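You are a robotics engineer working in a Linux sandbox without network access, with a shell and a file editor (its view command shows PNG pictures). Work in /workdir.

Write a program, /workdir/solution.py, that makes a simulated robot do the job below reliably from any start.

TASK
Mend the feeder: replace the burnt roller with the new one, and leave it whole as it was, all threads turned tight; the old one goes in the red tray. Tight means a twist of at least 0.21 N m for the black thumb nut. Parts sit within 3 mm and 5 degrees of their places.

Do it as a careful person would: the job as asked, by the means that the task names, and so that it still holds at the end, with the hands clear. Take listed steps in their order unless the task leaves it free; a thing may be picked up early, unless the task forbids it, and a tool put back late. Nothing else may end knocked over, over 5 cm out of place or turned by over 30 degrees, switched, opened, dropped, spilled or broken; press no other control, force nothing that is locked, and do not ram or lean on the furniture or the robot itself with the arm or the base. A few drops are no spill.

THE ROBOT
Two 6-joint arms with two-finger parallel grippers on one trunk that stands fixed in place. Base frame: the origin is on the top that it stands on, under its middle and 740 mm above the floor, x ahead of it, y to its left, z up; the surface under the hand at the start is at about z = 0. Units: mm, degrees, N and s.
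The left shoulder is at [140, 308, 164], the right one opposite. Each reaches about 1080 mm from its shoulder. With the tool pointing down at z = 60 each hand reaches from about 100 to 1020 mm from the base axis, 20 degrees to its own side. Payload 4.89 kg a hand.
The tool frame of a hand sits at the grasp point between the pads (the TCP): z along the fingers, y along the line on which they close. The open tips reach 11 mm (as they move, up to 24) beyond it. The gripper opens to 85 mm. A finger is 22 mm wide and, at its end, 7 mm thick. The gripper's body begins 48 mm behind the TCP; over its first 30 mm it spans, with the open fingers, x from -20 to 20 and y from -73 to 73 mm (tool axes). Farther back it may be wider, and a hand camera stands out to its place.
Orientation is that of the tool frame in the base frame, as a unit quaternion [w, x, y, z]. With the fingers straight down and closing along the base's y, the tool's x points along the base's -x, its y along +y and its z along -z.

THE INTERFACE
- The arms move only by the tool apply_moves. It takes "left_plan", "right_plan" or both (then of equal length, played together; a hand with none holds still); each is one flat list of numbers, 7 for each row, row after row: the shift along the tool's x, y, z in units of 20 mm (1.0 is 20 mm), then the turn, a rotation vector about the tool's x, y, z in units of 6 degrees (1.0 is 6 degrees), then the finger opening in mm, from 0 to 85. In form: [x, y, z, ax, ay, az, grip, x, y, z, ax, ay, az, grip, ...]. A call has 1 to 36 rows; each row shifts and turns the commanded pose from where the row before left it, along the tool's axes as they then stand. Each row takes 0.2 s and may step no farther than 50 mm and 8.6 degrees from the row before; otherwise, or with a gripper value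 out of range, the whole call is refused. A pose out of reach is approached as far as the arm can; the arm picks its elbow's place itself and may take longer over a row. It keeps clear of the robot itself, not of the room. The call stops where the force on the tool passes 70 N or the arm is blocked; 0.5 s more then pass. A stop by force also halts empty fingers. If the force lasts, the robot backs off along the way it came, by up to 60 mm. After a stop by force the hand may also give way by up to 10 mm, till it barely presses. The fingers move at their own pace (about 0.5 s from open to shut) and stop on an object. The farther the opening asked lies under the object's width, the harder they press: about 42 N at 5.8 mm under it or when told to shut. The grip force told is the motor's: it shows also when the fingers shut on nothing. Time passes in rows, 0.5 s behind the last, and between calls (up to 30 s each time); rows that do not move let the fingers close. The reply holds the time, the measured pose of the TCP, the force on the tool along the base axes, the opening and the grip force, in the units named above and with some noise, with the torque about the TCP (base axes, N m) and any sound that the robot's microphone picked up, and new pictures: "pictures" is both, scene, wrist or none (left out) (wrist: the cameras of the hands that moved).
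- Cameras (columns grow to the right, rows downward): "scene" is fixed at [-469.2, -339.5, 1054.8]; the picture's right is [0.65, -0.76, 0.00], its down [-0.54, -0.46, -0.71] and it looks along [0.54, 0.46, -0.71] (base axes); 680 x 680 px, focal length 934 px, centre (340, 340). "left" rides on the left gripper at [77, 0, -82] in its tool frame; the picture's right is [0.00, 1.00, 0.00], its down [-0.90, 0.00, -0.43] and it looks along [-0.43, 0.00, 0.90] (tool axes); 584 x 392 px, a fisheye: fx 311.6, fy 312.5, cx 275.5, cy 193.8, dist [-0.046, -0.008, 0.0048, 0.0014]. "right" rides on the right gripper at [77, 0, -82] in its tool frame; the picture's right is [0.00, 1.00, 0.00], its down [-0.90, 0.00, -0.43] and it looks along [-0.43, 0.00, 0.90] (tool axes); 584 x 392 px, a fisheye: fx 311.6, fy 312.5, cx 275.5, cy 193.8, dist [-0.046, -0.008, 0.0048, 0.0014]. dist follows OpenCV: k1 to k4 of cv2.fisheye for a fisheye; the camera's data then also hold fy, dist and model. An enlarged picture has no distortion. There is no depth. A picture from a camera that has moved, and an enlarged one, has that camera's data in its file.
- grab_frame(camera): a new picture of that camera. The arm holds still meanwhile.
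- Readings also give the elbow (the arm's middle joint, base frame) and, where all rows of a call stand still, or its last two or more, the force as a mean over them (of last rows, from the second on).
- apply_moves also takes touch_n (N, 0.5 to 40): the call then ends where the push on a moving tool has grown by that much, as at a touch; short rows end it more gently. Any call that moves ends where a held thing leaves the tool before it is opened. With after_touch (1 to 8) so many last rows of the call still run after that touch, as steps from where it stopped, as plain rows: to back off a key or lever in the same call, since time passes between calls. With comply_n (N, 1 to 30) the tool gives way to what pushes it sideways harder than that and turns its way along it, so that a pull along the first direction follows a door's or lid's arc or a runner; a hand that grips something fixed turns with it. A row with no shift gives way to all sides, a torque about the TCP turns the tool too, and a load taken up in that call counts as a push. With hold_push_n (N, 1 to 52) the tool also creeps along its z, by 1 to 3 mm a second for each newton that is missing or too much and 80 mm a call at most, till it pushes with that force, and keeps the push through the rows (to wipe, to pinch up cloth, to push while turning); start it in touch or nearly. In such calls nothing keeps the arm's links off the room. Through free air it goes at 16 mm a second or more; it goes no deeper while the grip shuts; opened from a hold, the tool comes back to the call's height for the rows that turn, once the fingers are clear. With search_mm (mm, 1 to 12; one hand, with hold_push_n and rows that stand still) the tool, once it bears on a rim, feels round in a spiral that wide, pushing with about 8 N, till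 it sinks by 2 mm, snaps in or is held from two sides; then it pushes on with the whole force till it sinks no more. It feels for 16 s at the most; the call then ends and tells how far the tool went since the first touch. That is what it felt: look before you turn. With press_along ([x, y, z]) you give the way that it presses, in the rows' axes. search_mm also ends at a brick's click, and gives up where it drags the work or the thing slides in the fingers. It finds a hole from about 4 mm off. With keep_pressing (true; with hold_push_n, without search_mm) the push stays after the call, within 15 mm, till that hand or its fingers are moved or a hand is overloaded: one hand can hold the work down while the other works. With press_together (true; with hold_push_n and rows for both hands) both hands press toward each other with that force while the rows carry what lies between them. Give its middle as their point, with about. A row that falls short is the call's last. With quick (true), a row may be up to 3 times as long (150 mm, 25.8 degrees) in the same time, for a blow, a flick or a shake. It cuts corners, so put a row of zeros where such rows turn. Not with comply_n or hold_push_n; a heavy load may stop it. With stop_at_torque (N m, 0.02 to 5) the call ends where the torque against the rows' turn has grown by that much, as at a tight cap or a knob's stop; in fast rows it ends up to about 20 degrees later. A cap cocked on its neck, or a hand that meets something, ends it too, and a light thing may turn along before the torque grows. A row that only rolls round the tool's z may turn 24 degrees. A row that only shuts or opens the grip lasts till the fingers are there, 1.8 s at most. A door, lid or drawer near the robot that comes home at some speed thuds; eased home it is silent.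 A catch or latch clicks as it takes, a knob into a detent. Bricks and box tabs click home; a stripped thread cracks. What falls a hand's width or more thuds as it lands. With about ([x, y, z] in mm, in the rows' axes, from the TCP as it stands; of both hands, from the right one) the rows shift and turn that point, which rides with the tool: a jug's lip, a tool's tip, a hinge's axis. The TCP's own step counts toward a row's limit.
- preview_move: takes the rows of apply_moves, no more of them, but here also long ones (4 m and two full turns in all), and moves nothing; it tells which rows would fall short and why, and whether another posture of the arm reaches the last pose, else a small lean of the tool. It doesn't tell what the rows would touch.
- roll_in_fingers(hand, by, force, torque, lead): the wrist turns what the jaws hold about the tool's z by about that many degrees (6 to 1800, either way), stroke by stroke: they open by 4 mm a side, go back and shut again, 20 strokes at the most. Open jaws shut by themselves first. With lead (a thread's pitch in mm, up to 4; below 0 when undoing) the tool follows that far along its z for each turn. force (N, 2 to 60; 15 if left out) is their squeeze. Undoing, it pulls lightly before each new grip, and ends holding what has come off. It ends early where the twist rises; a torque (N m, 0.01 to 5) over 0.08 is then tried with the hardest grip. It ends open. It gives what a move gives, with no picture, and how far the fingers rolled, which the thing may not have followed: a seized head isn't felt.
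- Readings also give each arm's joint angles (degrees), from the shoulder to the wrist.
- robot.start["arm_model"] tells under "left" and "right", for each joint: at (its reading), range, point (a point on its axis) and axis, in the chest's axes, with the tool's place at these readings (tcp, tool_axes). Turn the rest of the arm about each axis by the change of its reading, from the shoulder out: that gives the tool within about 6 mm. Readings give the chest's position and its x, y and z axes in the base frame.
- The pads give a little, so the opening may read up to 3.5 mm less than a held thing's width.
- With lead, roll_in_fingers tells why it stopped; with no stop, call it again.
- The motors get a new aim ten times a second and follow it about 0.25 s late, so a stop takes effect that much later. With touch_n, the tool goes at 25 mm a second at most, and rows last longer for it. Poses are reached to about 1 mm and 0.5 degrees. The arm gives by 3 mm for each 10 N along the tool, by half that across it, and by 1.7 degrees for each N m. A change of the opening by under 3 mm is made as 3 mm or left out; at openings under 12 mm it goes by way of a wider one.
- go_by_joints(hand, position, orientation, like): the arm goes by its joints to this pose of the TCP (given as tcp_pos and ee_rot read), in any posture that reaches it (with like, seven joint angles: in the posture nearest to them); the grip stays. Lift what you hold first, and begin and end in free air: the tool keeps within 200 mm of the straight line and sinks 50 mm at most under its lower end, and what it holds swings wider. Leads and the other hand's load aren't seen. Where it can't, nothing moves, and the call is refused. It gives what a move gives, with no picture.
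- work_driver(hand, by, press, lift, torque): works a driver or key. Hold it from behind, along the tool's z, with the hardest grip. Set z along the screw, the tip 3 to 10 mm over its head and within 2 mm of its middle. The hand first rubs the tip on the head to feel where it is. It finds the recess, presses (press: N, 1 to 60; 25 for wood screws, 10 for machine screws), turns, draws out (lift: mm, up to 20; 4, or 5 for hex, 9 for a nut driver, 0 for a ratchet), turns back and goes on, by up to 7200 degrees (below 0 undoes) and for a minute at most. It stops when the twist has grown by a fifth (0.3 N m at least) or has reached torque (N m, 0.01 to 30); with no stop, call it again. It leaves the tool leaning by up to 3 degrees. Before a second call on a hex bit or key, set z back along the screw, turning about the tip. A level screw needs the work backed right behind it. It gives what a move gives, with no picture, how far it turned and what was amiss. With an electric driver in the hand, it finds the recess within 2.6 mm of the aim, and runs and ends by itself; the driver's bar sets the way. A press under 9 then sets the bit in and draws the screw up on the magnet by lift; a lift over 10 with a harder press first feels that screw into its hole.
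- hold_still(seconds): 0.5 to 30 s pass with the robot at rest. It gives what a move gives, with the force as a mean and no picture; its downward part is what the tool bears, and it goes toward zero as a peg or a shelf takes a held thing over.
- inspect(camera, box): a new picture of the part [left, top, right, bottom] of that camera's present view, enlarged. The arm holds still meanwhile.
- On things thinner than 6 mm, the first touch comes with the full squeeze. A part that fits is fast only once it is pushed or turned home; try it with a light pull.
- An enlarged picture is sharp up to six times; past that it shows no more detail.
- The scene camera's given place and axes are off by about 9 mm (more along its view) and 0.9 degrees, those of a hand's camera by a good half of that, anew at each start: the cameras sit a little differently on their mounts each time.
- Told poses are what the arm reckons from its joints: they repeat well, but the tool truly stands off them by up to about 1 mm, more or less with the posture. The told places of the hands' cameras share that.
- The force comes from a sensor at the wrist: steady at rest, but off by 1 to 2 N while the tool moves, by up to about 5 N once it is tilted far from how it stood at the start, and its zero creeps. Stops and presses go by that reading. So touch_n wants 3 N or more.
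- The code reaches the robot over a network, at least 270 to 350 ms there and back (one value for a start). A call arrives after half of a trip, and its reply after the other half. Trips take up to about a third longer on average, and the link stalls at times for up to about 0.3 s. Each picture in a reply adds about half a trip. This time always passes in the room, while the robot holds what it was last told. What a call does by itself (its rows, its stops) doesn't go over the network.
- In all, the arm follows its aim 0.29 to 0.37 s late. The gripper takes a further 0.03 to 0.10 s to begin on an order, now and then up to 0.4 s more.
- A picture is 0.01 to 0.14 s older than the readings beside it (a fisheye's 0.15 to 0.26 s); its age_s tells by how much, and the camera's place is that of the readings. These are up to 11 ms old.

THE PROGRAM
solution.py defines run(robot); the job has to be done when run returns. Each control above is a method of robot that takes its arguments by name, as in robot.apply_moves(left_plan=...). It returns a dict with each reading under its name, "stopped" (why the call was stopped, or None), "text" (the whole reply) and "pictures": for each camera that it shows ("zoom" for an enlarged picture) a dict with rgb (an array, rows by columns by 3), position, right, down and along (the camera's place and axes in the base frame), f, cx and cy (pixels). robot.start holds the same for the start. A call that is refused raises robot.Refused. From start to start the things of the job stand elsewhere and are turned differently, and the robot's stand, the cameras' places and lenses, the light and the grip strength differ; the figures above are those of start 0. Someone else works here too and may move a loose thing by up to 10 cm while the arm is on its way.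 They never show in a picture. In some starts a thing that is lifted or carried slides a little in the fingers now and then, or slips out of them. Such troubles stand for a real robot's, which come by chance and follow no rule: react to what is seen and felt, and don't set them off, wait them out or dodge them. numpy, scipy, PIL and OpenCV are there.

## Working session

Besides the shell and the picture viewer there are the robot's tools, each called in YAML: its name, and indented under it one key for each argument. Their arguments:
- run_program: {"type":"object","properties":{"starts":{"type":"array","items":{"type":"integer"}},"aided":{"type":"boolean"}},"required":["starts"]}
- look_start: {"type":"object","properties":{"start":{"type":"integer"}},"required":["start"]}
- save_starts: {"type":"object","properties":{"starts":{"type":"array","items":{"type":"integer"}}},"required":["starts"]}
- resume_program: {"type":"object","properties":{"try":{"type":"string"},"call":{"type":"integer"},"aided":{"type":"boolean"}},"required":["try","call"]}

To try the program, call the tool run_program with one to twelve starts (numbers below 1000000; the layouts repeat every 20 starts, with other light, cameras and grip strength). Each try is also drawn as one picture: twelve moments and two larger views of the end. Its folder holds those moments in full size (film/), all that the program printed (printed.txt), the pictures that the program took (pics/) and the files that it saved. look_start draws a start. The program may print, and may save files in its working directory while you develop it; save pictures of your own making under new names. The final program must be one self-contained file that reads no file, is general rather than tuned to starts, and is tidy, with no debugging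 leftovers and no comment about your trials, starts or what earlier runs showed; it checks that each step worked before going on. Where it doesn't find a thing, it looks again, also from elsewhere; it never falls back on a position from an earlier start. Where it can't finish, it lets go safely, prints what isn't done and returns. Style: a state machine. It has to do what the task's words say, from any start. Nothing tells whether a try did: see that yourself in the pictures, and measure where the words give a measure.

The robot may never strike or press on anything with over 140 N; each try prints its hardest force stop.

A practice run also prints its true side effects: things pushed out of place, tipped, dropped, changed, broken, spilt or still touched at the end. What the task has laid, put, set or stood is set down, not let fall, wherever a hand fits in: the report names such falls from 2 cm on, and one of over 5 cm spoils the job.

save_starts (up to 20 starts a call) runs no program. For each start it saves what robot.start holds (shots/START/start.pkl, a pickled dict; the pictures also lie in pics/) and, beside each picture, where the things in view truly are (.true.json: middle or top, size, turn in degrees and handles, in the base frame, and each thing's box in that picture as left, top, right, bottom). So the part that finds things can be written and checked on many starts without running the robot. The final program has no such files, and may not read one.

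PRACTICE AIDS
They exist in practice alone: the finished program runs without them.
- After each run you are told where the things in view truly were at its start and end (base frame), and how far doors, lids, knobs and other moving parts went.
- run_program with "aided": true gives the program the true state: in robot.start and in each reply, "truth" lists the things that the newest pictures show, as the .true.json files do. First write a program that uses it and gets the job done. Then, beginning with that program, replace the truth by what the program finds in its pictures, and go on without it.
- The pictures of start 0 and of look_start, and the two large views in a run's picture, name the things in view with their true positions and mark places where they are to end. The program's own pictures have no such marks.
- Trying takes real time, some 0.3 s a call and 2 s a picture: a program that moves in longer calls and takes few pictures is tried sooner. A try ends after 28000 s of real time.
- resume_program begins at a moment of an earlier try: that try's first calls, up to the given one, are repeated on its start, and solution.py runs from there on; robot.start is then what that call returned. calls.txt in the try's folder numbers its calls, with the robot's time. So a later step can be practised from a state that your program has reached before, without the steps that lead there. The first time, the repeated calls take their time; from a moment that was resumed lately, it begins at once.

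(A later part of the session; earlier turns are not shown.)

```bash
cd /workdir && cat src/6_job.py
```

```text
# ------------------------------------------------------------------- the job

class State(Enum):
    SURVEY = auto()
    CALIBRATE = auto()
    NEXT = auto()
    IDENTIFY = auto()
    UNSCREW = auto()
    PICK = auto()
    PARK = auto()
    SCRAP = auto()
    MOUNT = auto()
    PRESS = auto()
    TIGHTEN = auto()
    CHECK = auto()
    RECOVER = auto()
    GIVE_UP = auto()
    DONE = auto()


OVER_FEEDER = 130.0    # the foot of a load that passes over the feeder stays this high
NUT_OPENING = 38.0
MOST_SETBACKS = 8      # in any one step


def grasp_on(kind, pose, yaw=0.0, tilt=0.0):
    """The tool's pose for taking a thing; a tilt below 0 brings the camera's side down."""
    lift = max(kind.tips, 2 + 14 * abs(math.sin(math.radians(tilt))))
    return pose @ shift(z=lift) @ turn(z=yaw) @ DOWN @ turn(y=tilt) @ shift(z=-tip_reach(kind.width))


class Job:
    """Each state is a method that returns the next one; a Setback leads to RECOVER."""

    def __init__(self, robot):
        self.feeder, self.leaflet, self.tray = Thing(FEEDER), Thing(LEAFLET), Thing(TRAY)
        self.nuts = [Thing(NUT, Place.FEEDER) for _ in range(2)]
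        self.caps = [Thing(CAP, Place.FEEDER) for _ in range(2)]
        self.guard, self.bar, self.collar, self.old = (
            Thing(kind, Place.FEEDER) for kind in (GUARD, BAR, COLLAR, OLD_ROLLER))
        self.new = Thing(NEW_ROLLER)
        stack = [*self.nuts, self.guard, *self.caps, self.bar, self.collar]
        self.things = [self.feeder, self.leaflet, self.tray, *stack, self.old, self.new]
        self.steps = ([(part, Place.TABLE) for part in stack] + [(self.old, Place.TRAY)]
                      + [(part, Place.FEEDER) for part in (self.new, *stack[::-1])])
        self.hands = [Hand(robot, name, self.things) for name in ("left", "right")]
        self.hands[0].other, self.hands[1].other = self.hands[1], self.hands[0]
        self.hand, self.refused = self.hands[0], robot.Refused
        self.table, self.views = Table(), []
        self.setbacks, self.resume, self.free_twist = 0, State.SURVEY, 0.0

    @property
    def part(self):
        return self.steps[0][0]

    def run(self):
        state = State.SURVEY
        while state is not State.DONE:
            try:
                state = getattr(self, state.name.lower())()
            except (Setback, self.refused) as trouble:
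                print(f"Setback in {state.name}: {trouble}.")
                self.setbacks += 1
                state = State.RECOVER if self.setbacks <= MOST_SETBACKS else State.GIVE_UP

    # The states

    def survey(self):
        """Finds the feeder and the leaflet from high up, chooses a hand and moves the other away."""
        hands = sorted(self.hands, key=lambda hand: hand.side * hand.pose[1, 3])
        for hand in hands:
            hand.move(at_height(hand.aim, 410), 35)
        for x, y, yaw in ((270, 210, 180), (400, 240, 180), (330, 300, 200), (420, 400, 160)):
            for hand in hands:
                hand.travel(shift(x, hand.side * y, 410) @ turn(z=hand.side * yaw) @ DOWN @ turn(y=25))
                self.look_round(hand)
            guard = best_of(match for view in self.views for match in find(GUARD, view, [], 88))
            if guard is not None:
                break
        else:
            raise Setback("the feeder is nowhere to be seen")
        self.place_feeder(guard if guard[:2, 1] @ guard[:2, 3] > 0 else guard @ turn(z=180))
        self.leaflet.pose = find_leaflet(self.views, self.feeder.pose)
        self.hand = self.hands[0 if guard[1, 3] > 0 else 1]
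        idle = self.hand.other
        rests = [base_of(idle.side) @ turn(z=azimuth) @ shift(radius, 0, 560)
                 for azimuth in range(-90, 91, 10) for radius in (330, 400)]
        rests.sort(key=lambda rest: -3 * min(self.table.room_at(rest[:3, 3]), 120) - min(apart(rest, guard), 600))
        if not any(idle.travel(upright_tool(idle.side, rest, 0)) for rest in rests[:6]):
            raise Setback("the idle arm cannot get out of the way")
        self.resume = State.CALIBRATE
        return State.CALIBRATE

    def calibrate(self):
        """Sees the guard from four sides, which fixes both the feeder's place and the camera's seat."""
        hand, close_ups = self.hand, []
        for roll, height in ((-135, 320), (-45, 180), (45, 320), (135, 180)):
            tools = [upright_tool(hand.side, raised(self.feeder.pose, height + more), roll) for more in (0, 60, 110)]
            if any(hand.clearance(tool, hand.surroundings()) > 12 and hand.travel(tool) for tool in tools):
                self.look_round(hand)
                close_ups.append(hand.zoom(self.guard.solids(), 15))
        if len(close_ups) < 3:
            raise Setback("the feeder cannot be seen from enough sides")
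        for reaches, mount_doubt in (((16, 12, 8, 5), (6, 6, 6, 0.7, 0.7, 0.7)),
                                     ((3, 2, 1.2, 0.8), (3, 3, 3, 0.5, 0.5, 0.5))):
            guard, support = fit(GUARD, self.guard.pose, close_ups, (10, 10, 0, 0, 0, 5), reaches,
                                 self.blockers(self.guard), mount_doubt)
            self.place_feeder(guard)
        if support < 0.6:
            hand.lens.mount, self.resume = np.eye(4), State.SURVEY
            raise Setback("the guard's outline does not fit the pictures")
        for thing in (self.tray, self.new):
            if not self.spot(thing, self.views):
                self.search(thing)
        self.resume, self.setbacks = State.NEXT, 0
        return State.NEXT

    def next(self):
        """Decides what the part whose turn it is still needs."""
        if not self.steps:
            return State.CHECK
        part, goal = self.steps[0]
        if part.pose is None:
            return State.IDENTIFY
        if part.place is Place.HAND:
            return {Place.TABLE: State.PARK, Place.TRAY: State.SCRAP, Place.FEEDER: State.MOUNT}[goal]
        if part.place is not goal:
            return State.UNSCREW if part.kind is NUT and part.place is Place.FEEDER else State.PICK
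        if goal is Place.FEEDER and part.kind in (NUT, CAP) and not part.fast:
            return State.TIGHTEN if part.kind is NUT else State.PRESS
        print(f"The {part.kind.name} is {goal.value}.")
        self.steps.pop(0)
        self.setbacks = 0
        return State.NEXT

    def identify(self):
        """Tells the burnt roller from the metal one by the colour of their tops."""
        hand, shafts = self.hand, [self.feeder.pose @ shift(u) for u in (-SHAFT, SHAFT)]
        tools = [raised(self.feeder.pose, 100) @ turn(z=yaw) @ DOWN for yaw in range(0, 360, 45)]
        for tool in hand.ranked(tools, skip=[self.feeder])[:4]:
            if hand.travel(hover(tool)):
                view = hand.zoom([apply(shaft, drum(22, (18, 66))) for shaft in shafts])
                brown = [view.sample(view.colour("brown"), view.pixels(apply(shaft, drum(18, (66,))))[None]).mean()
                         for shaft in shafts]
                if max(brown) > 2 * min(brown) + 0.15:
                    shaft = shafts[int(np.argmax(brown))]
                    self.old.pose = self.old.home = raised(shaft, PLATE_TOP)
                    self.collar.pose = self.collar.home = raised(self.old.pose, OLD_ROLLER.height)
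                    return State.NEXT
        raise Setback("it is not clear which roller is burnt")

    def unscrew(self):
        """Turns a nut off stroke by stroke, with a light pull after each to feel whether it is free."""
        hand, nut = self.hand, self.part
        span = self.go_above_nut(nut, -1)
        if not self.confirm(nut, 3):
            raise Setback("the thumb nut is not on its stud")
        nut.home, weight = nut.pose, hand.force[2]
        lag = (heading(nut.pose) - heading(hand.aim)) % 45
        grasp = grasp_on(NUT, nut.pose, heading(hand.aim) + lag - heading(nut.pose))
        self.go_down_on(grasp, NUT_OPENING)
        self.close_on(nut)
        for stroke in [span - lag] + [span] * math.ceil(11 * 360 / span):
            poses = helix(hand.aim, -stroke, PITCH if hand.aim[2, 3] < grasp[2, 3] + 9 else 0)
            hand.play(poses + [raised(poses[-1], 2.5)] * 4)
            if hand.force[2] - weight > -3:
                self.take_up(nut, inverse(grasp) @ nut.pose)
                return State.NEXT
            self.grip_anew(poses[-1], span)
        raise Setback("the thumb nut does not come off")

    def pick(self):
        """Takes a part off the feeder or up from the table."""
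        hand, part = self.hand, self.part
        grasp = self.reach_for(part)
        self.go_down_on(grasp, part.kind.opening)
        grip = inverse(grasp) @ part.pose
        if not self.confirm(part, 2.5):
            raise Setback(f"the {part.kind.name} is no longer between the fingers")
        self.close_on(part)
        grip[::2, 3] = (inverse(hand.pose) @ part.pose)[::2, 3]
        if part.place is Place.FEEDER:
            held = hand.pose @ grip
            part.home = shift(*held[:2, 3], part.home[2, 3]) @ turn(z=heading(held))
            self.new.home = self.old.home
        self.take_up(part, grip)
        return State.NEXT

    def park(self):
        """Sets the part in the hand down on a bare piece of the table."""
        hand, part = self.hand, self.hand.load
        for _, place in zip(range(40), self.bare_places(part.kind)):
            yaws = range(0, 360, 180 if part.kind.long else 30)
            places = [place @ turn(z=yaw) for yaw in yaws]
            if not hand.ranked([grasp_on(part.kind, place) for place in places], part.kind.opening):
                continue
            tool = hand.go_above(hand.ranked([place @ inverse(hand.grip) for place in places], part.kind.opening))
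            if tool is not None and self.looks_bare(place, part.kind):
                self.set_down(tool, Place.TABLE)
                return State.NEXT
        raise Setback(f"there is no room for the {part.kind.name}")

    def scrap(self):
        """Stands the burnt roller in the tray, after a fresh look at where that is."""
        hand, part = self.hand, self.hand.load
        for _ in range(5):
            before = self.tray.pose
            tool = hand.go_above(self.ways_into_tray(hand.grip), 110)
            if tool is None:
                part.tilts = [tilt for tilt in (0, -15, -30, 15, 30)
                              if self.ways_into_tray(inverse(grasp_on(part.kind, np.eye(4), 0, tilt)))]
                print("The burnt roller needs another grip to go into the tray.")
                self.setbacks += 1
                return State.PARK
            if not self.confirm(self.tray, 12):
                self.search(self.tray)
            elif differences(before, self.tray.pose).max() < 4:
                self.set_down(tool, Place.TRAY)
                return State.NEXT
        raise Setback("the tray is not where it was seen")

    def mount(self):
        """Lowers a part over its pins until it sits."""
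        hand, part = self.hand, self.hand.load
        if lean_of(hand.grip) < 177:
            return State.PARK
        height = OVER_FEEDER - part.home[2, 3]
        if part.kind is NUT:
            self.go_above_nut(part, 1, height)
            part.home = part.home @ turn(z=heading(hand.aim @ hand.grip) - heading(part.home))
        seat = part.home @ inverse(hand.grip)
        if not hand.travel(raised(seat, height), [seat]):
            raise Setback("there is no way to the feeder")
        self.free_twist = hand.twist
        if self.has_slid(part):
            print(f"The {part.kind.name} has slid in the fingers; taking it anew.")
            return State.PARK
        self.thread_on(part, seat)
        if part.kind in (NUT, CAP):
            part.place, part.pose, hand.load = Place.FEEDER, part.home, None
        else:
            self.leave(part)
        return State.NEXT

    def press(self):
        """Pushes a cap home."""
        hand, cap = self.hand, self.part
        seat = grasp_on(CAP, cap.home)
        if abs(hand.gap - CAP.width) > 2:
            self.go_down_on(self.reach_for(cap), CAP.opening)
            self.close_on(cap)
        hand.move(raised(hand.aim, -22), 1, touch_n=33)
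        left = hand.pose[2, 3] - seat[2, 3]
        if left > 1.5:
            raise Setback(f"the cap stays {left:.1f} mm too high")
        self.leave(cap)
        cap.fast = True
        return State.NEXT

    def tighten(self):
        """Runs a nut down its thread stroke by stroke and turns it tight by the measured twist."""
        hand, nut = self.hand, self.part
        lowest = grasp_on(NUT, nut.home)[2, 3]
        if abs(hand.gap - NUT.width) > 2:
            self.go_above_nut(nut, 1)
            self.free_twist = hand.twist
            self.go_down_on(at_height(hand.aim, lowest + 4), NUT_OPENING)
            self.close_on(nut)
        span, left = nut.span, nut.span
        for _ in range(math.ceil(12 * 360 / span)):
            start = hand.aim
            poses = [at_height(pose, max(pose[2, 3], lowest)) for pose in helix(start, left, PITCH, 12)]
            if hand.play(poses, stop_at_torque=0.12) or hand.twist - self.free_twist > 0.12:
                left -= (heading(start) - heading(hand.aim) + 10) % 360 - 10
                left -= self.turn_tight(left)
                if hand.twist - self.free_twist > TIGHT - 0.02:
                    self.leave(nut)
                    nut.fast = True
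                    return State.NEXT
            else:
                left = 0
            back = 45 * math.floor((span - left) / 45 + 0.01)
            self.grip_anew(hand.aim, -back)
            left += back
        raise Setback("the thumb nut does not get tight")

    def check(self):
        """Looks the finished work over and takes the hand away."""
        hand = self.hand
        hand.set_opening(85)
        for thing in (self.guard, *self.nuts, self.old):
            tools = [grasp_on(thing.kind, thing.pose, yaw) for yaw in range(0, 360, 45)]
            hand.go_above(hand.ranked([raised(tool, 40) for tool in tools], skip=[self.feeder]))
            if not self.confirm(thing, 2.5 if thing.place is Place.FEEDER else 12):
                print(f"Not confirmed: the {thing.kind.name} {thing.place.value}.")
        hand.travel(at_height(hand.aim, 300))
        print("The feeder is mended.")
        return State.DONE

    def recover(self):
        """Brings the hand back into free air, with its load if it still has it."""
        hand, part = self.hand, self.hand.load
        if part and hand.gap < part.kind.width - 4:
            fell = hand.pose @ hand.grip
            part.place, part.pose, hand.load = Place.TABLE, shift(*fell[:2, 3]) @ turn(z=heading(fell)), None
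        if not hand.load:
            hand.set_opening(max(hand.opening, hand.gap + 10) if hand.opening < hand.gap - 3 else hand.opening)
        hand.move(hover(hand.aim, max(0.0, 185 - hand.aim[2, 3])), 5, touch_n=30)
        return State.PARK if hand.load else self.resume

    def give_up(self):
        """Lets go safely and tells what is left."""
        for last_act in (self.recover, lambda: self.hand.load and self.park(),
                         lambda: self.hand.travel(at_height(self.hand.aim, 300))):
            try:
                last_act()
            except (Setback, self.refused) as trouble:
                print(f"While letting go: {trouble}.")
        for part, goal in self.steps:
            print(f"Not done: the {part.kind.name} {goal.value}.")
        return State.DONE

    # Finding things

    def place_feeder(self, guard):
        self.feeder.pose = at_height(guard, 0)
        seats = [(self.guard, 0, 88), (self.bar, 0, 78), (self.nuts[0], -STUD, 91), (self.nuts[1], STUD, 91),
                 (self.caps[0], -SHAFT, 88), (self.caps[1], SHAFT, 88)]
        for part, u, z in seats:
            part.pose = part.home = self.feeder.pose @ shift(u, 0, z)

    def look_round(self, hand):
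        self.views.append(hand.look())
        self.table.add(self.views[-1])

    def blockers(self, thing):
        """The solids that may hide some of a thing."""
        solids = self.hand.load.kind.at(self.hand.pose @ self.hand.grip) if self.hand.load else []
        others = [other for other in self.things if other is not thing and other.pose is not None]
        if thing.place is not Place.FEEDER:
            return solids + [solid for other in others for solid in other.solids()
                             if other.place is Place.TABLE and (thing.place, other) != (Place.TRAY, self.tray)]
        top = thing.pose[2, 3] + (3 if thing is self.guard else thing.kind.height)
        pins = [drum(5, (top, z), (side * u, 0), 12) for side in (-1, 1)
                for u, z in ((STUD, STUD_TOP), (SHAFT, SHAFT_TOP))
                if z > top and not (thing is self.guard and u == SHAFT)]
        return ([apply(self.feeder.pose, pin) for pin in pins]
                + [solid for other in others for solid in other.solids()
                   if other.place is Place.FEEDER and other.pose[2, 3] >= thing.pose[2, 3]
                   and (other.kind is NUT or other.kind is thing.kind)])

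    def confirm(self, thing, doubt):
        """Takes a close look at a thing and corrects its pose; False if it is not there."""
        view = self.hand.zoom(thing.solids(), doubt + 4)
        pose, support = fit_standing(thing.kind, thing.pose, view, self.blockers(thing), doubt)
        if support > 0.5:
            thing.pose = pose
        return support > 0.5

    def spot(self, thing, views):
        pose = best_of(match for view in views for match in find(thing.kind, view, self.blockers(thing)))
        if pose is not None:
            if thing.pose is not None and thing.kind.long and abs(wrap(heading(pose) - heading(thing.pose))) > 90:
                pose = pose @ turn(z=180)
            thing.pose = pose
        return pose is not None

    def search(self, thing):
        """Looks for a thing round where it was last seen, and then all round the feeder."""
        hand = self.hand
        places = [] if thing.pose is None else [thing.pose @ shift(*off) for off in ((0, 0), (120, 0), (-120, 0))]
        places += [self.feeder.pose @ shift(u, v) for u in (0, 250, -250, 480, -480) for v in (-150, 120)]
        for place in places:
            tools = [shift(*place[:2, 3], 230) @ turn(z=yaw) @ DOWN @ turn(y=tilt)
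                     for yaw in range(0, 360, 45) for tilt in (15, -10)]
            if any(hand.travel(hover(tool)) for tool in hand.ranked(tools)[:2]) and self.spot(thing, [hand.look()]):
                return
        raise Setback(f"the {thing.kind.name} is nowhere to be seen")

    def has_slid(self, part):
        """Compares the part in the hand with how it was taken."""
        hand = self.hand
        held = hand.pose @ hand.grip
        doubt = (4, 0.5, 4, 0.5, 6, 10 if part.kind is NUT else 0.5)
        pose, support = fit(part.kind, held, [hand.zoom(part.kind.at(held), 6)], doubt, (5, 3, 1.5, 1, 0.7))
        step = step_between(held, pose)
        return support < 0.3 or abs(step[0]) > 1.2 or abs(step[2]) > 2 or abs(step[4]) > 3

    # Taking things

    def grasps(self, part):
        """The clear ways to take a part, by tilt; a long one is always taken the same way round."""
        hand, kind = self.hand, part.kind
        mounted = part.place is Place.FEEDER
        yaws = range(0, 360, 180 if mounted or kind.long else kind.period or 15)
        if kind.long and not mounted:
            yaws = [0]
        for tilt in [0] if mounted else part.tilts or (0, -10, 10, -20, 20, -30, 30, -40):
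            yield hand.ranked([grasp_on(kind, part.pose, yaw, tilt) for yaw in yaws], kind.opening,
                              [part, self.feeder] if mounted else [part])

    def reach_for(self, part):
        """Hovers over a part, following it if it has been moved, and returns the pose to take it in."""
        hand = self.hand
        hand.set_opening(part.kind.opening)
        for _ in range(5):
            grasp = next((tool for tools in self.grasps(part) if (tool := hand.go_above(tools)) is not None), None)
            if grasp is None:
                if part.place is not Place.FEEDER:
                    self.search(part)
                raise Setback(f"the {part.kind.name} cannot be reached")
            part.pose = before = part.pose @ turn(z=heading(grasp) - heading(part.pose))
            if self.confirm(part, 2.5 if part.place is Place.FEEDER else 12):
                grasp = part.pose @ inverse(before) @ grasp
                if apart(before, part.pose) < 6 and posture(hand.side, grasp):
                    return grasp
            elif part.place is Place.FEEDER:
                raise Setback(f"the {part.kind.name} is not on the feeder")
            else:
                self.search(part)
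        raise Setback(f"the {part.kind.name} is not where it was seen")

    def go_down_on(self, grasp, opening):
        hand = self.hand
        hand.play(line(hand.aim, hover(grasp, 75), 15), [opening] * len(line(hand.aim, hover(grasp, 75), 15)))
        if hand.play(line(hand.aim, hover(grasp, 20), 5) + line(hover(grasp, 20), grasp, 5), touch_n=8):
            raise Setback("the fingers met something on the way down")
        hand.settle(grasp)

    def close_on(self, part):
        self.hand.set_opening(part.kind.squeeze)
        if abs(self.hand.gap - part.kind.width) > 2.5:
            raise Setback(f"the fingers closed to {self.hand.gap} mm, not on the {part.kind.name}")

    def take_up(self, part, grip):
        """Lifts the part in the fingers clear of what it stood on."""
        hand, mounted = self.hand, part.place is Place.FEEDER
        hand.load, hand.grip, part.place, part.fast = part, grip, Place.HAND, False
        if not mounted:
            hand.play(line(hand.aim, raised(hand.aim, 20), 7) + line(raised(hand.aim, 20), hover(hand.aim, 60), 14))
        elif hand.move(raised(hand.aim, OVER_FEEDER - (hand.aim @ grip)[2, 3]), 4, touch_n=40):
            hand.ease()
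            hand.let_go(part.kind.opening)
            part.place, part.pose = Place.FEEDER, part.home
            raise Setback(f"the {part.kind.name} sticks")

    # Putting things down

    def bare_places(self, kind):
        """Places on the table with room for a part, the handiest first."""
        hand, places, costs = self.hand, [], []
        spots = self.table.cells[::2, ::2].reshape(-1, 3)
        reach = np.linalg.norm(spots - base_of(hand.side)[:3, 3], axis=1)
        spots = spots[(reach > 270) & (reach < 720) & (self.table.room_at(spots) > 40)]
        for yaw in heading(self.feeder.pose) + np.arange(0, 180, 30 if kind.long else 180):
            balls = carried(turn(z=yaw), load_balls(kind)) + np.pad(spots, ((0, 0), (0, 1)))[:, None]
            room = np.minimum(self.table.room_at(balls) - kind.width / 2,
                              distances(balls.reshape(-1, 4), hand.surroundings()).reshape(balls.shape[:2])).min(1)
            places += [(spot, yaw) for spot in spots[room > 35]]
            costs += list((np.linalg.norm(spots - self.feeder.pose[:3, 3], axis=1)
                           - 2 * np.minimum(room, 70))[room > 35])
        tried = []
        for index in np.argsort(costs):
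            spot, yaw = places[index]
            if all(np.linalg.norm(spot - other) > 35 for other in tried):
                tried.append(spot)
                yield shift(*spot) @ turn(z=yaw)

    def looks_bare(self, place, kind):
        """Checks from above that nothing has come to lie where a part is to go."""
        hand = self.hand
        shown, green = self.table.read(hand.look(), [apply(hand.pose @ hand.grip, 1.15 * s) for s in kind.solids])
        local = np.abs(apply(inverse(place), self.table.cells))
        shown &= (local[..., 0] < kind.length / 2 + 15) & (local[..., 1] < kind.width / 2 + 15)
        return (shown & ~green).sum() < 4 + 0.1 * shown.sum()

    def ways_into_tray(self, grip):
        for offsets in (((0, 0),), [(x, y) for x in (-18, 18) for y in (-8, 8)],
                        [(x, y) for x in (-33, 33) for y in (-16, 0, 16)]):
            tools = self.hand.ranked([self.tray.pose @ shift(x, y, TRAY_FLOOR) @ turn(z=yaw) @ inverse(grip)
                                      for x, y in offsets for yaw in range(0, 360, 15)], OLD_ROLLER.opening)
            if tools:
                return tools
        return []

    def set_down(self, tool, place):
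        """Lowers the load until it stands, lets go and checks that it has stayed there."""
        hand, part = self.hand, self.hand.load
        touched = (hand.play(line(hand.aim, hover(tool, 20), 5) + line(hover(tool, 20), raised(tool, 6), 3), touch_n=6)
                   or hand.move(raised(tool, -5), 1, touch_n=4))
        if not touched or hand.pose[2, 3] - tool[2, 3] > 18:
            raise Setback(f"the {part.kind.name} found no footing")
        hand.ease()
        hand.let_go(part.kind.opening)
        stood = tool @ hand.grip
        part.place, part.pose = place, shift(*stood[:3, 3]) @ turn(z=heading(stood))
        hand.play(line(hand.aim, hover(tool, 20), 8) + line(hover(tool, 20), hover(tool), 20))
        if not self.confirm(part, 12):
            part.place = Place.TABLE
            self.search(part)

    def thread_on(self, part, seat):
        """Feels a part onto its pins, trying a little to each side wherever it sticks."""
        hand = self.hand
        top = STUD_TOP if part.kind.long or part.kind is NUT else SHAFT_TOP
        entry = top - part.home[2, 3] + 3
        slack = {NUT: 10.0, CAP: 6.5}.get(part.kind, 1.5)
        offsets = [(0, 0)] + [(radius * math.cos(a), radius * math.sin(a))
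                              for radius in (1.2, 2.4) for a in np.arange(6) * np.pi / 3 + radius]
        if not hand.move(raised(seat, entry), 5, touch_n=8):
            hand.settle(raised(seat, entry))
        for offset in offsets:
            goal = shift(*offset) @ seat
            if offset != (0, 0):
                hand.move(at_height(goal, hand.pose[2, 3] + 2.5), 2)
            hand.move(raised(goal, -4), 2, touch_n=7 if part.kind.long else 5)
            if hand.pose[2, 3] - seat[2, 3] < slack:
                return
        raise Setback(f"the {part.kind.name} does not go onto its pins")

    def leave(self, part):
        """Lets go of a part on the feeder, rises and checks that it sits where it belongs."""
        hand = self.hand
        hand.ease()
        hand.let_go(NUT_OPENING if part.kind is NUT else part.kind.opening)
        part.place, part.pose = Place.FEEDER, part.home
        hand.move(hover(hand.aim), 15)
        if part.kind is NUT:
            part.pose = part.home @ turn(z=heading(hand.aim) - heading(part.home))
        if not self.confirm(part, 2.5) or apart(part.pose, part.home) > 2.5:
            print(f"The {part.kind.name} does not look seated.")

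    # Turning nuts

    def go_above_nut(self, nut, sense, height=90.0):
        """Hovers at the start of the longest clear stroke (1 tightens) and returns its angle."""
        hand = self.hand
        obstacles, grasp = hand.surroundings([self.feeder]), grasp_on(NUT, nut.home)
        rolls = np.arange(-165, 166, 7.5)
        room = np.array([min(hand.clearance(upright_tool(hand.side, raised(grasp, z), roll), obstacles, NUT_OPENING)
                             for z in (0, 20, 50, 90)) for roll in rolls])
        for span in (315, 270, 225, 180, 135, 90, 45):
            least = np.lib.stride_tricks.sliding_window_view(np.minimum(room, 20), round(span / 7.5) + 1).min(1)
            first = int(np.argmax(least - 0.01 * np.abs(rolls[:len(least)] + span / 2)))
            tool = upright_tool(hand.side, grasp, rolls[first] + (span if sense < 0 else 0))
            if least[first] > 0 and hand.travel(raised(tool, height), [tool, *helix(tool, sense * span)]):
                nut.span = span
                return span
        raise Setback("there is no room to turn the thumb nut")

    def grip_anew(self, pose, angle):
        """Opens on a nut, rolls back and closes again."""
        back = helix(pose, angle)
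        self.hand.play([pose] * 4 + back + back[-1:] * 3,
                       [NUT.squeeze] * 3 + [NUT_OPENING] * (len(back) + 3) + [NUT.squeeze])
        if abs(self.hand.gap - NUT.width) > 2.5:
            raise Setback("the thumb nut is no longer between the fingers")

    def turn_tight(self, room):
        """Turns on in small steps until the twist is enough or the room is used up; returns the angle."""
        hand, turned = self.hand, 0.0
        while (missing := TIGHT - (hand.twist - self.free_twist)) > 0.02 and turned < min(room, 90) - 1:
            angle = min(np.clip(missing / 0.016, 2.5, 12), room - turned)
            hand.play(helix(hand.aim, angle, 0, 3))
            turned += angle
        return turned


def best_of(matches):
    score, pose = max(matches, key=lambda match: match[0], default=(0, None))
    return pose if score > 0.35 else None


def run(robot):
    Job(robot).run()
```

```bash
cd /workdir && cat build.py devtail.py dev.py mock.py && ls runs runs/011 && ls runs/011/*|head -50
```

```text
import glob,sys
src=''.join(open(f).read() for f in sorted(glob.glob('/workdir/src/*.py')))
if 'final' not in sys.argv: src+=open('/workdir/devtail.py').read()
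compile(src,'solution.py','exec'); open('/workdir/solution.py','w').write(src); print(len(src.split('\n')),'lines')


# ---- development wrapper
import pickle as _pk, time as _tm, sys as _sys, traceback as _tb
_LOG = []
def _log(*a):
    with open('log.txt', 'a') as f: f.write(' '.join(str(x) for x in a) + '\n')
_print = print
_SAID = []
def print(*a):
    _log('>>>', *a); _SAID.append(' '.join(map(str, a)))
class _Proxy:
    def __init__(s, r): s._r = r; s.start = r.start; s.Refused = r.Refused; s.n = 0; s.t = 0
    def __getattr__(s, name):
        def call(**k):
            who = [f.f_code.co_name for f in _frames() if 'self' in f.f_locals and isinstance(f.f_locals['self'], Job) and f.f_code.co_name not in ('run',) and not f.f_code.co_name.startswith('<')]
            s.n += 1
            r = getattr(s._r, name)(**k)
            extra = ' / '.join(l[:160] for l in r.get('text', '').split('\n') if l and not l.startswith(('left_', 'right_', 'time', 'chest', 'right joints allow', 'left joints allow', 'truth')))
            if name == 'apply_moves':
                h = 'left' if 'left_plan' in k else 'right'; s.t = r['time']
                w, x, y, z = r[h + '_ee_rot']; R = np.eye(4); R[:3, :3] = Rotation.from_quat([x, y, z, w]).as_matrix()
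                _log(f"{s.n} t{r['time']:.0f} {'<'.join(who[:2])} {h[0]}{len(k[h + '_plan']) // 7}", r[h + '_tcp_pos'], f"y{heading(R):.1f} l{180 - lean_of(R):.1f} F", r.get(h + '_mean force') or r[h + '_force'], 'T', r[h + '_torque'], 'g', r[h + '_finger_gap'], r[h + '_finger_force'], {a: b for a, b in k.items() if 'plan' not in a} or '', extra)
            elif name == 'preview_move':
                if 'every row' not in extra: _log(s.n, 'PREVIEW', '<'.join(who[:2]), extra)
            elif name not in ('inspect', 'grab_frame'): _log(s.n, name, k, extra)
            if r.get('truth'):
                s.truth = r['truth']
            return r
        return call
def _frames():
    f = _sys._getframe()
    while f: yield f; f = f.f_back
_N = [0]
def _dump(tag, kind, pose0, pose, support, view, blockers):
    _N[0] += 1; name = f'f{_N[0]:03d}_{tag}_{kind.name.split()[-1]}'
    st = step_between(pose0, pose)
    tr = getattr(_JOB[0].hand.robot, 'truth', None) or []
    tr = tr['things'] if isinstance(tr, dict) else tr
    tr = [(t.get('centre'), t.get('yaw'), t.get('tilt')) for t in tr if kind.name.split()[-1] in t['name'] and 'centre' in t and np.hypot(*(np.array(t['centre'][:2]) - pose[:2, 3])) < 130]
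    _log('   FIT', name, f'sup {support:.2f} step', np.round(st, 2).tolist(), 'at', np.round(pose[:3, 3], 1).tolist(), round(heading(pose), 1), tr or '')
    im = view.raw.copy(); P = outline(view, kind, pose, view.fingers() + list(blockers))[0]
    for p in (view.pixels(P) if len(P) else []): cv2.circle(im, (int(p[0] * 8), int(p[1] * 8)), 4, (0, 255, 255), -1, cv2.LINE_AA, 3)
    cv2.imwrite(name + '.jpg', im[..., ::-1])
    d = {k: v for k, v in view.__dict__.items() if k not in ('cache', 'lens', 'raw')}
    _pk.dump(dict(view=d, png=cv2.imencode('.png', view.raw)[1], lens=view.lens.__dict__, kind=kind.name, pose0=pose0, pose=pose, blockers=list(blockers)), open(name + '.pkl', 'wb'))
_fit_standing, _fit = fit_standing, fit
def fit_standing(kind, pose, view, blockers, doubt=10.0):
    r = _fit_standing(kind, pose, view, blockers, doubt); who = _sys._getframe(1).f_code.co_name
    if who != 'find': _dump(_sys._getframe(2).f_code.co_name.strip('<>'), kind, pose, *r, view, blockers)
    return r
def fit(kind, pose, views, doubt, reaches, blockers=(), mount_doubt=(0,) * 6):
    r = _fit(kind, pose, views, doubt, reaches, blockers, mount_doubt); who = _sys._getframe(1).f_code.co_name
    if who in dir(Job): _dump(who, kind, pose, *r, views[-1], blockers)
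    return r
_JOB = []
def run(robot):
    job = Job(_Proxy(robot)); _JOB.append(job); t0 = _tm.time()
    try: job.run()
    except Exception: _log(_tb.format_exc()); _print(_tb.format_exc()[-700:])
    _print(f'{job.hand.robot.t:.0f}s sim {_tm.time() - t0:.0f}s real;', ' | '.join(s[:90] for s in _SAID if not s.endswith(('on the table.', 'on the feeder.', 'in the red tray.')) or s.startswith('Setback'))[:900])
import pickle,json,numpy as np,cv2,glob,re
from t_top import proj
def truth(s):
    T={}
    for c in ['scene','left','right']:
        for t in json.load(open(f'/workdir/shots/{s%20}/pics/000_{c}.true.json'))['things']: T[t['name']]=t
    return T
def load(run,name): return pickle.load(open(f'/workdir/runs/{run}/{name}.pkl','rb'))
def feeder(s):
    g=truth(s)['orange guard']; c=np.array(g['centre'][:2]); y=g['yaw']
    if y==-45:
        u=np.array([1,-1])/2**.5; v=np.array([1,1])/2**.5; c=u*round(c@u,-1)+v*round(c@v,-1)
    return c,y
def Rz(a):
    a=np.radians(a); return np.array([[np.cos(a),-np.sin(a),0],[np.sin(a),np.cos(a),0],[0,0,1]])
STARTS=[0,1,2,4,5,7,9,11,14,16,17,18]
def grid(tiles,cols,out='/workdir/v/a.png'):
    h=max(t.shape[0] for t in tiles); w=max(t.shape[1] for t in tiles)
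    im=np.zeros((h*((len(tiles)+cols-1)//cols),w*cols,3),np.uint8)
    for i,t in enumerate(tiles):
        if t.ndim==2: t=np.repeat(t[...,None],3,2)
        im[i//cols*h:i//cols*h+t.shape[0],i%cols*w:i%cols*w+t.shape[1]]=t
    cv2.imwrite(out,im[...,::-1])
import types
def module(files=None):
    src=''.join(open(f).read() for f in (files or sorted(glob.glob('/workdir/src/*.py'))))
    m=types.ModuleType('fd'); import sys; sys.modules['fd']=m; exec(compile(src,'fd','exec'),m.__dict__); return m
def mkview(m,d,lens,h):
    st=d['state']; q=st[h+'_ee_rot']; T=m.shift(*st[h+'_tcp_pos']); T[:3,:3]=m.Rotation.from_quat([*q[1:],q[0]]).as_matrix()
    return m.View(d['pic'],lens,T,st[h+'_finger_gap'])
def draw(m,v,solids,blockers=(),size=None,fingers=True):
    im=v.raw.copy()
    P,N=m.outline(v,solids,v.fingers()+list(blockers))
    for p in v.pixels(P): cv2.circle(im,(int(p[0]*8),int(p[1]*8)),4,(0,255,255),-1,cv2.LINE_AA,3)
    if fingers and v.tool is not None:
        c,_=cv2.findContours(np.uint8(v.cover(v.fingers())),cv2.RETR_LIST,cv2.CHAIN_APPROX_NONE); cv2.drawContours(im,c,-1,(255,0,255),1)
    if size: im=cv2.resize(im,None,fx=size/im.shape[1],fy=size/im.shape[1],interpolation=cv2.INTER_AREA)
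    return im
def draw(m,v,kind,pose,blockers=(),size=None,fingers=True,im=None):
    im=v.raw.copy() if im is None else im
    P,N,H=m.outline(v,kind,pose,v.fingers()+list(blockers))
    for p in (v.pixels(P) if len(P) else []): cv2.circle(im,(int(p[0]*8),int(p[1]*8)),4,(0,255,255),-1,cv2.LINE_AA,3)
    if fingers and v.tool is not None:
        c,_=cv2.findContours(np.uint8(v.cover(v.fingers())),cv2.RETR_LIST,cv2.CHAIN_APPROX_NONE); cv2.drawContours(im,c,-1,(255,0,255),1)
    if size: im=cv2.resize(im,None,fx=size/im.shape[1],fy=size/im.shape[1],interpolation=cv2.INTER_AREA)
    return im
def dump(m,f,most=None):
    d=pickle.load(open(f,'rb')); v=m.View.__new__(m.View); v.__dict__.update(d['view']); v.cache={}; v.raw=cv2.imdecode(d['png'],1)
    v.lens=m.Lens(); v.lens.__dict__.update(d['lens'])
    if most:
        k=most/v.scale(d['pose'][:3,3])
        if k<1:
            n=int(v.width*k); k=n/v.width; v.raw=cv2.resize(v.raw,(n,n),interpolation=cv2.INTER_AREA); v.width=v.height=n; v.focal=v.focal*k; v.centre=(v.centre+.5)*k-.5
    K=[k for k in m.__dict__.values() if isinstance(k,m.Kind) and k.name==d['kind']][0]
    return v,K,d['pose0'],d['pose'],d['blockers']
from dev import *
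import time,sys
m=module()
TRAYS={4:(270,-355,-70),7:(400,-470,-45),15:(150,-130,-70),16:(150,-110,-70),18:(215,-305,-50),19:(270,-300,-80)}
class Fake:
    class Refused(Exception): pass
    def __init__(s,k):
        s.start=pickle.load(open(f'shots/{k}/start.pkl','rb')); s.st=dict(s.start); s.t=0; s.job=None; s.P={}
        for h in('left','right'):
            w,x,y,z=s.st[h+'_ee_rot']; T=m.shift(*s.st[h+'_tcp_pos']); T[:3,:3]=m.Rotation.from_quat([x,y,z,w]).as_matrix(); s.P[h]=T
    def preview_move(s,**k): return {'text':'every row is in reach'}
    def apply_moves(s,**k):
        h='left' if 'left_plan' in k else 'right'; rows=np.array(k[h+'_plan']).reshape(-1,7); T=s.P[h]; assert len(rows)<=36
        who=[f.f_code.co_name for f in frames()]; stop=None
        for r in rows:
            assert np.linalg.norm(r[:3])*20<=50 and (np.linalg.norm(r[3:6])*6<=8.6 or (abs(r[5])*6<=24 and np.abs(r[[0,1,3,4]]).max()<1e-3)),(r,who)
            T=m.nudged(T,r[:6]*[20,20,20,6,6,6]); assert m.posture(1 if h=='left' else -1,T),(T,who)
        if k.get('touch_n')==4: T=m.raised(T,5); stop='touch'
        if 'thread_on' in who and k.get('touch_n') in(5,7): T=m.raised(T,4); stop='touch'
        if k.get('touch_n')==33: T=m.raised(T,22); stop='touch'
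        s.P[h]=T; s.t+=1+.2*len(rows); q=m.Rotation.from_matrix(T[:3,:3]).as_quat(); g=rows[-1,6]
        if s.job.steps and g==s.job.part.kind.squeeze: g+=8
        s.st.update({h+'_tcp_pos':list(T[:3,3]),h+'_ee_rot':[q[3],*q[:3]],h+'_finger_gap':g,'stopped':stop,h+'_torque':[0,0,.4 if 'stop_at_torque' in k else 0]})
        return s.st
def frames():
    f=sys._getframe()
    while f: yield f; f=f.f_back
def test(k):
    R=Fake(k); J=m.Job(R); R.job=J; T=truth(k); c,y=feeder(k); said=[]
    m.print=lambda *a: said.append(' '.join(map(str,a)))
    P=lambda t:m.shift(*t['centre'][:2])@m.turn(z=t['yaw'])
    F=m.shift(*c)@m.turn(z=y); tray=P(T['red tray']) if 'red tray' in T else m.shift(*TRAYS[k][:2])@m.turn(z=TRAYS[k][2])
    loc=m.apply(m.inverse(F),J.table.cells); bare=(abs(loc[...,0])<700)&(loc[...,1]>-330)&(loc[...,1]<300)
    for b in((0,0,90),(60,420,110),(60,-420,110)): bare&=np.hypot(J.table.cells[...,0]-b[0],J.table.cells[...,1]-b[1])>b[2]
    J.table.bare=bare
    m.find=lambda *a:[(1,m.raised(F,88))]; m.find_leaflet=lambda *a:P(T['leaflet']); m.fit=lambda kind,pose,*a:(pose,1)
    J.look_round=lambda h:J.views.append(0); J.confirm=lambda *a:True; J.looks_bare=lambda *a:True; m.Hand.zoom=lambda *a:None
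    def spot(t,v): t.pose=tray if t is J.tray else P(T['new roller']); return True
    J.spot=spot
    def ident():
        J.old.pose=J.old.home=F@m.shift(22.25,0,18); J.collar.pose=J.collar.home=m.raised(J.old.pose,48); return m.State.NEXT
    J.identify=ident; parks=[]; sd=J.set_down
    def set_down(tool,place): parks.append(f"{J.hand.load.kind.name.split()[-1]}{np.int32(m.apply(m.inverse(F),tool[:3,3])[:2]).tolist()}"+(f'tilt{180-m.lean_of(tool):.0f}' if m.lean_of(tool)<178 else '')); sd(tool,place)
    J.set_down=set_down
    t=time.time(); J.run()
    print(k,f'{R.t:.0f}s cpu {time.time()-t:.0f}s',[getattr(n,'span',0) for n in J.nuts],' '.join(parks).replace(', ',','),[s for s in said if not s.startswith('The') or 'grip' in s][:4])
for k in (map(int,sys.argv[1:]) if len(sys.argv)>1 else range(20)): test(k)
runs:
002_start2
003_start13
004_start13
005_start13
006_start13
007_start13
008_start13
009_start13
009_start15
010_start0
010_start1
010_start11
010_start14
010_start16
010_start17
010_start18
010_start2
010_start4
010_start5
010_start7
010_start9
011_start0
011_start13
011_start18
011_start5ls: cannot access 'runs/011': No such file or directory
```

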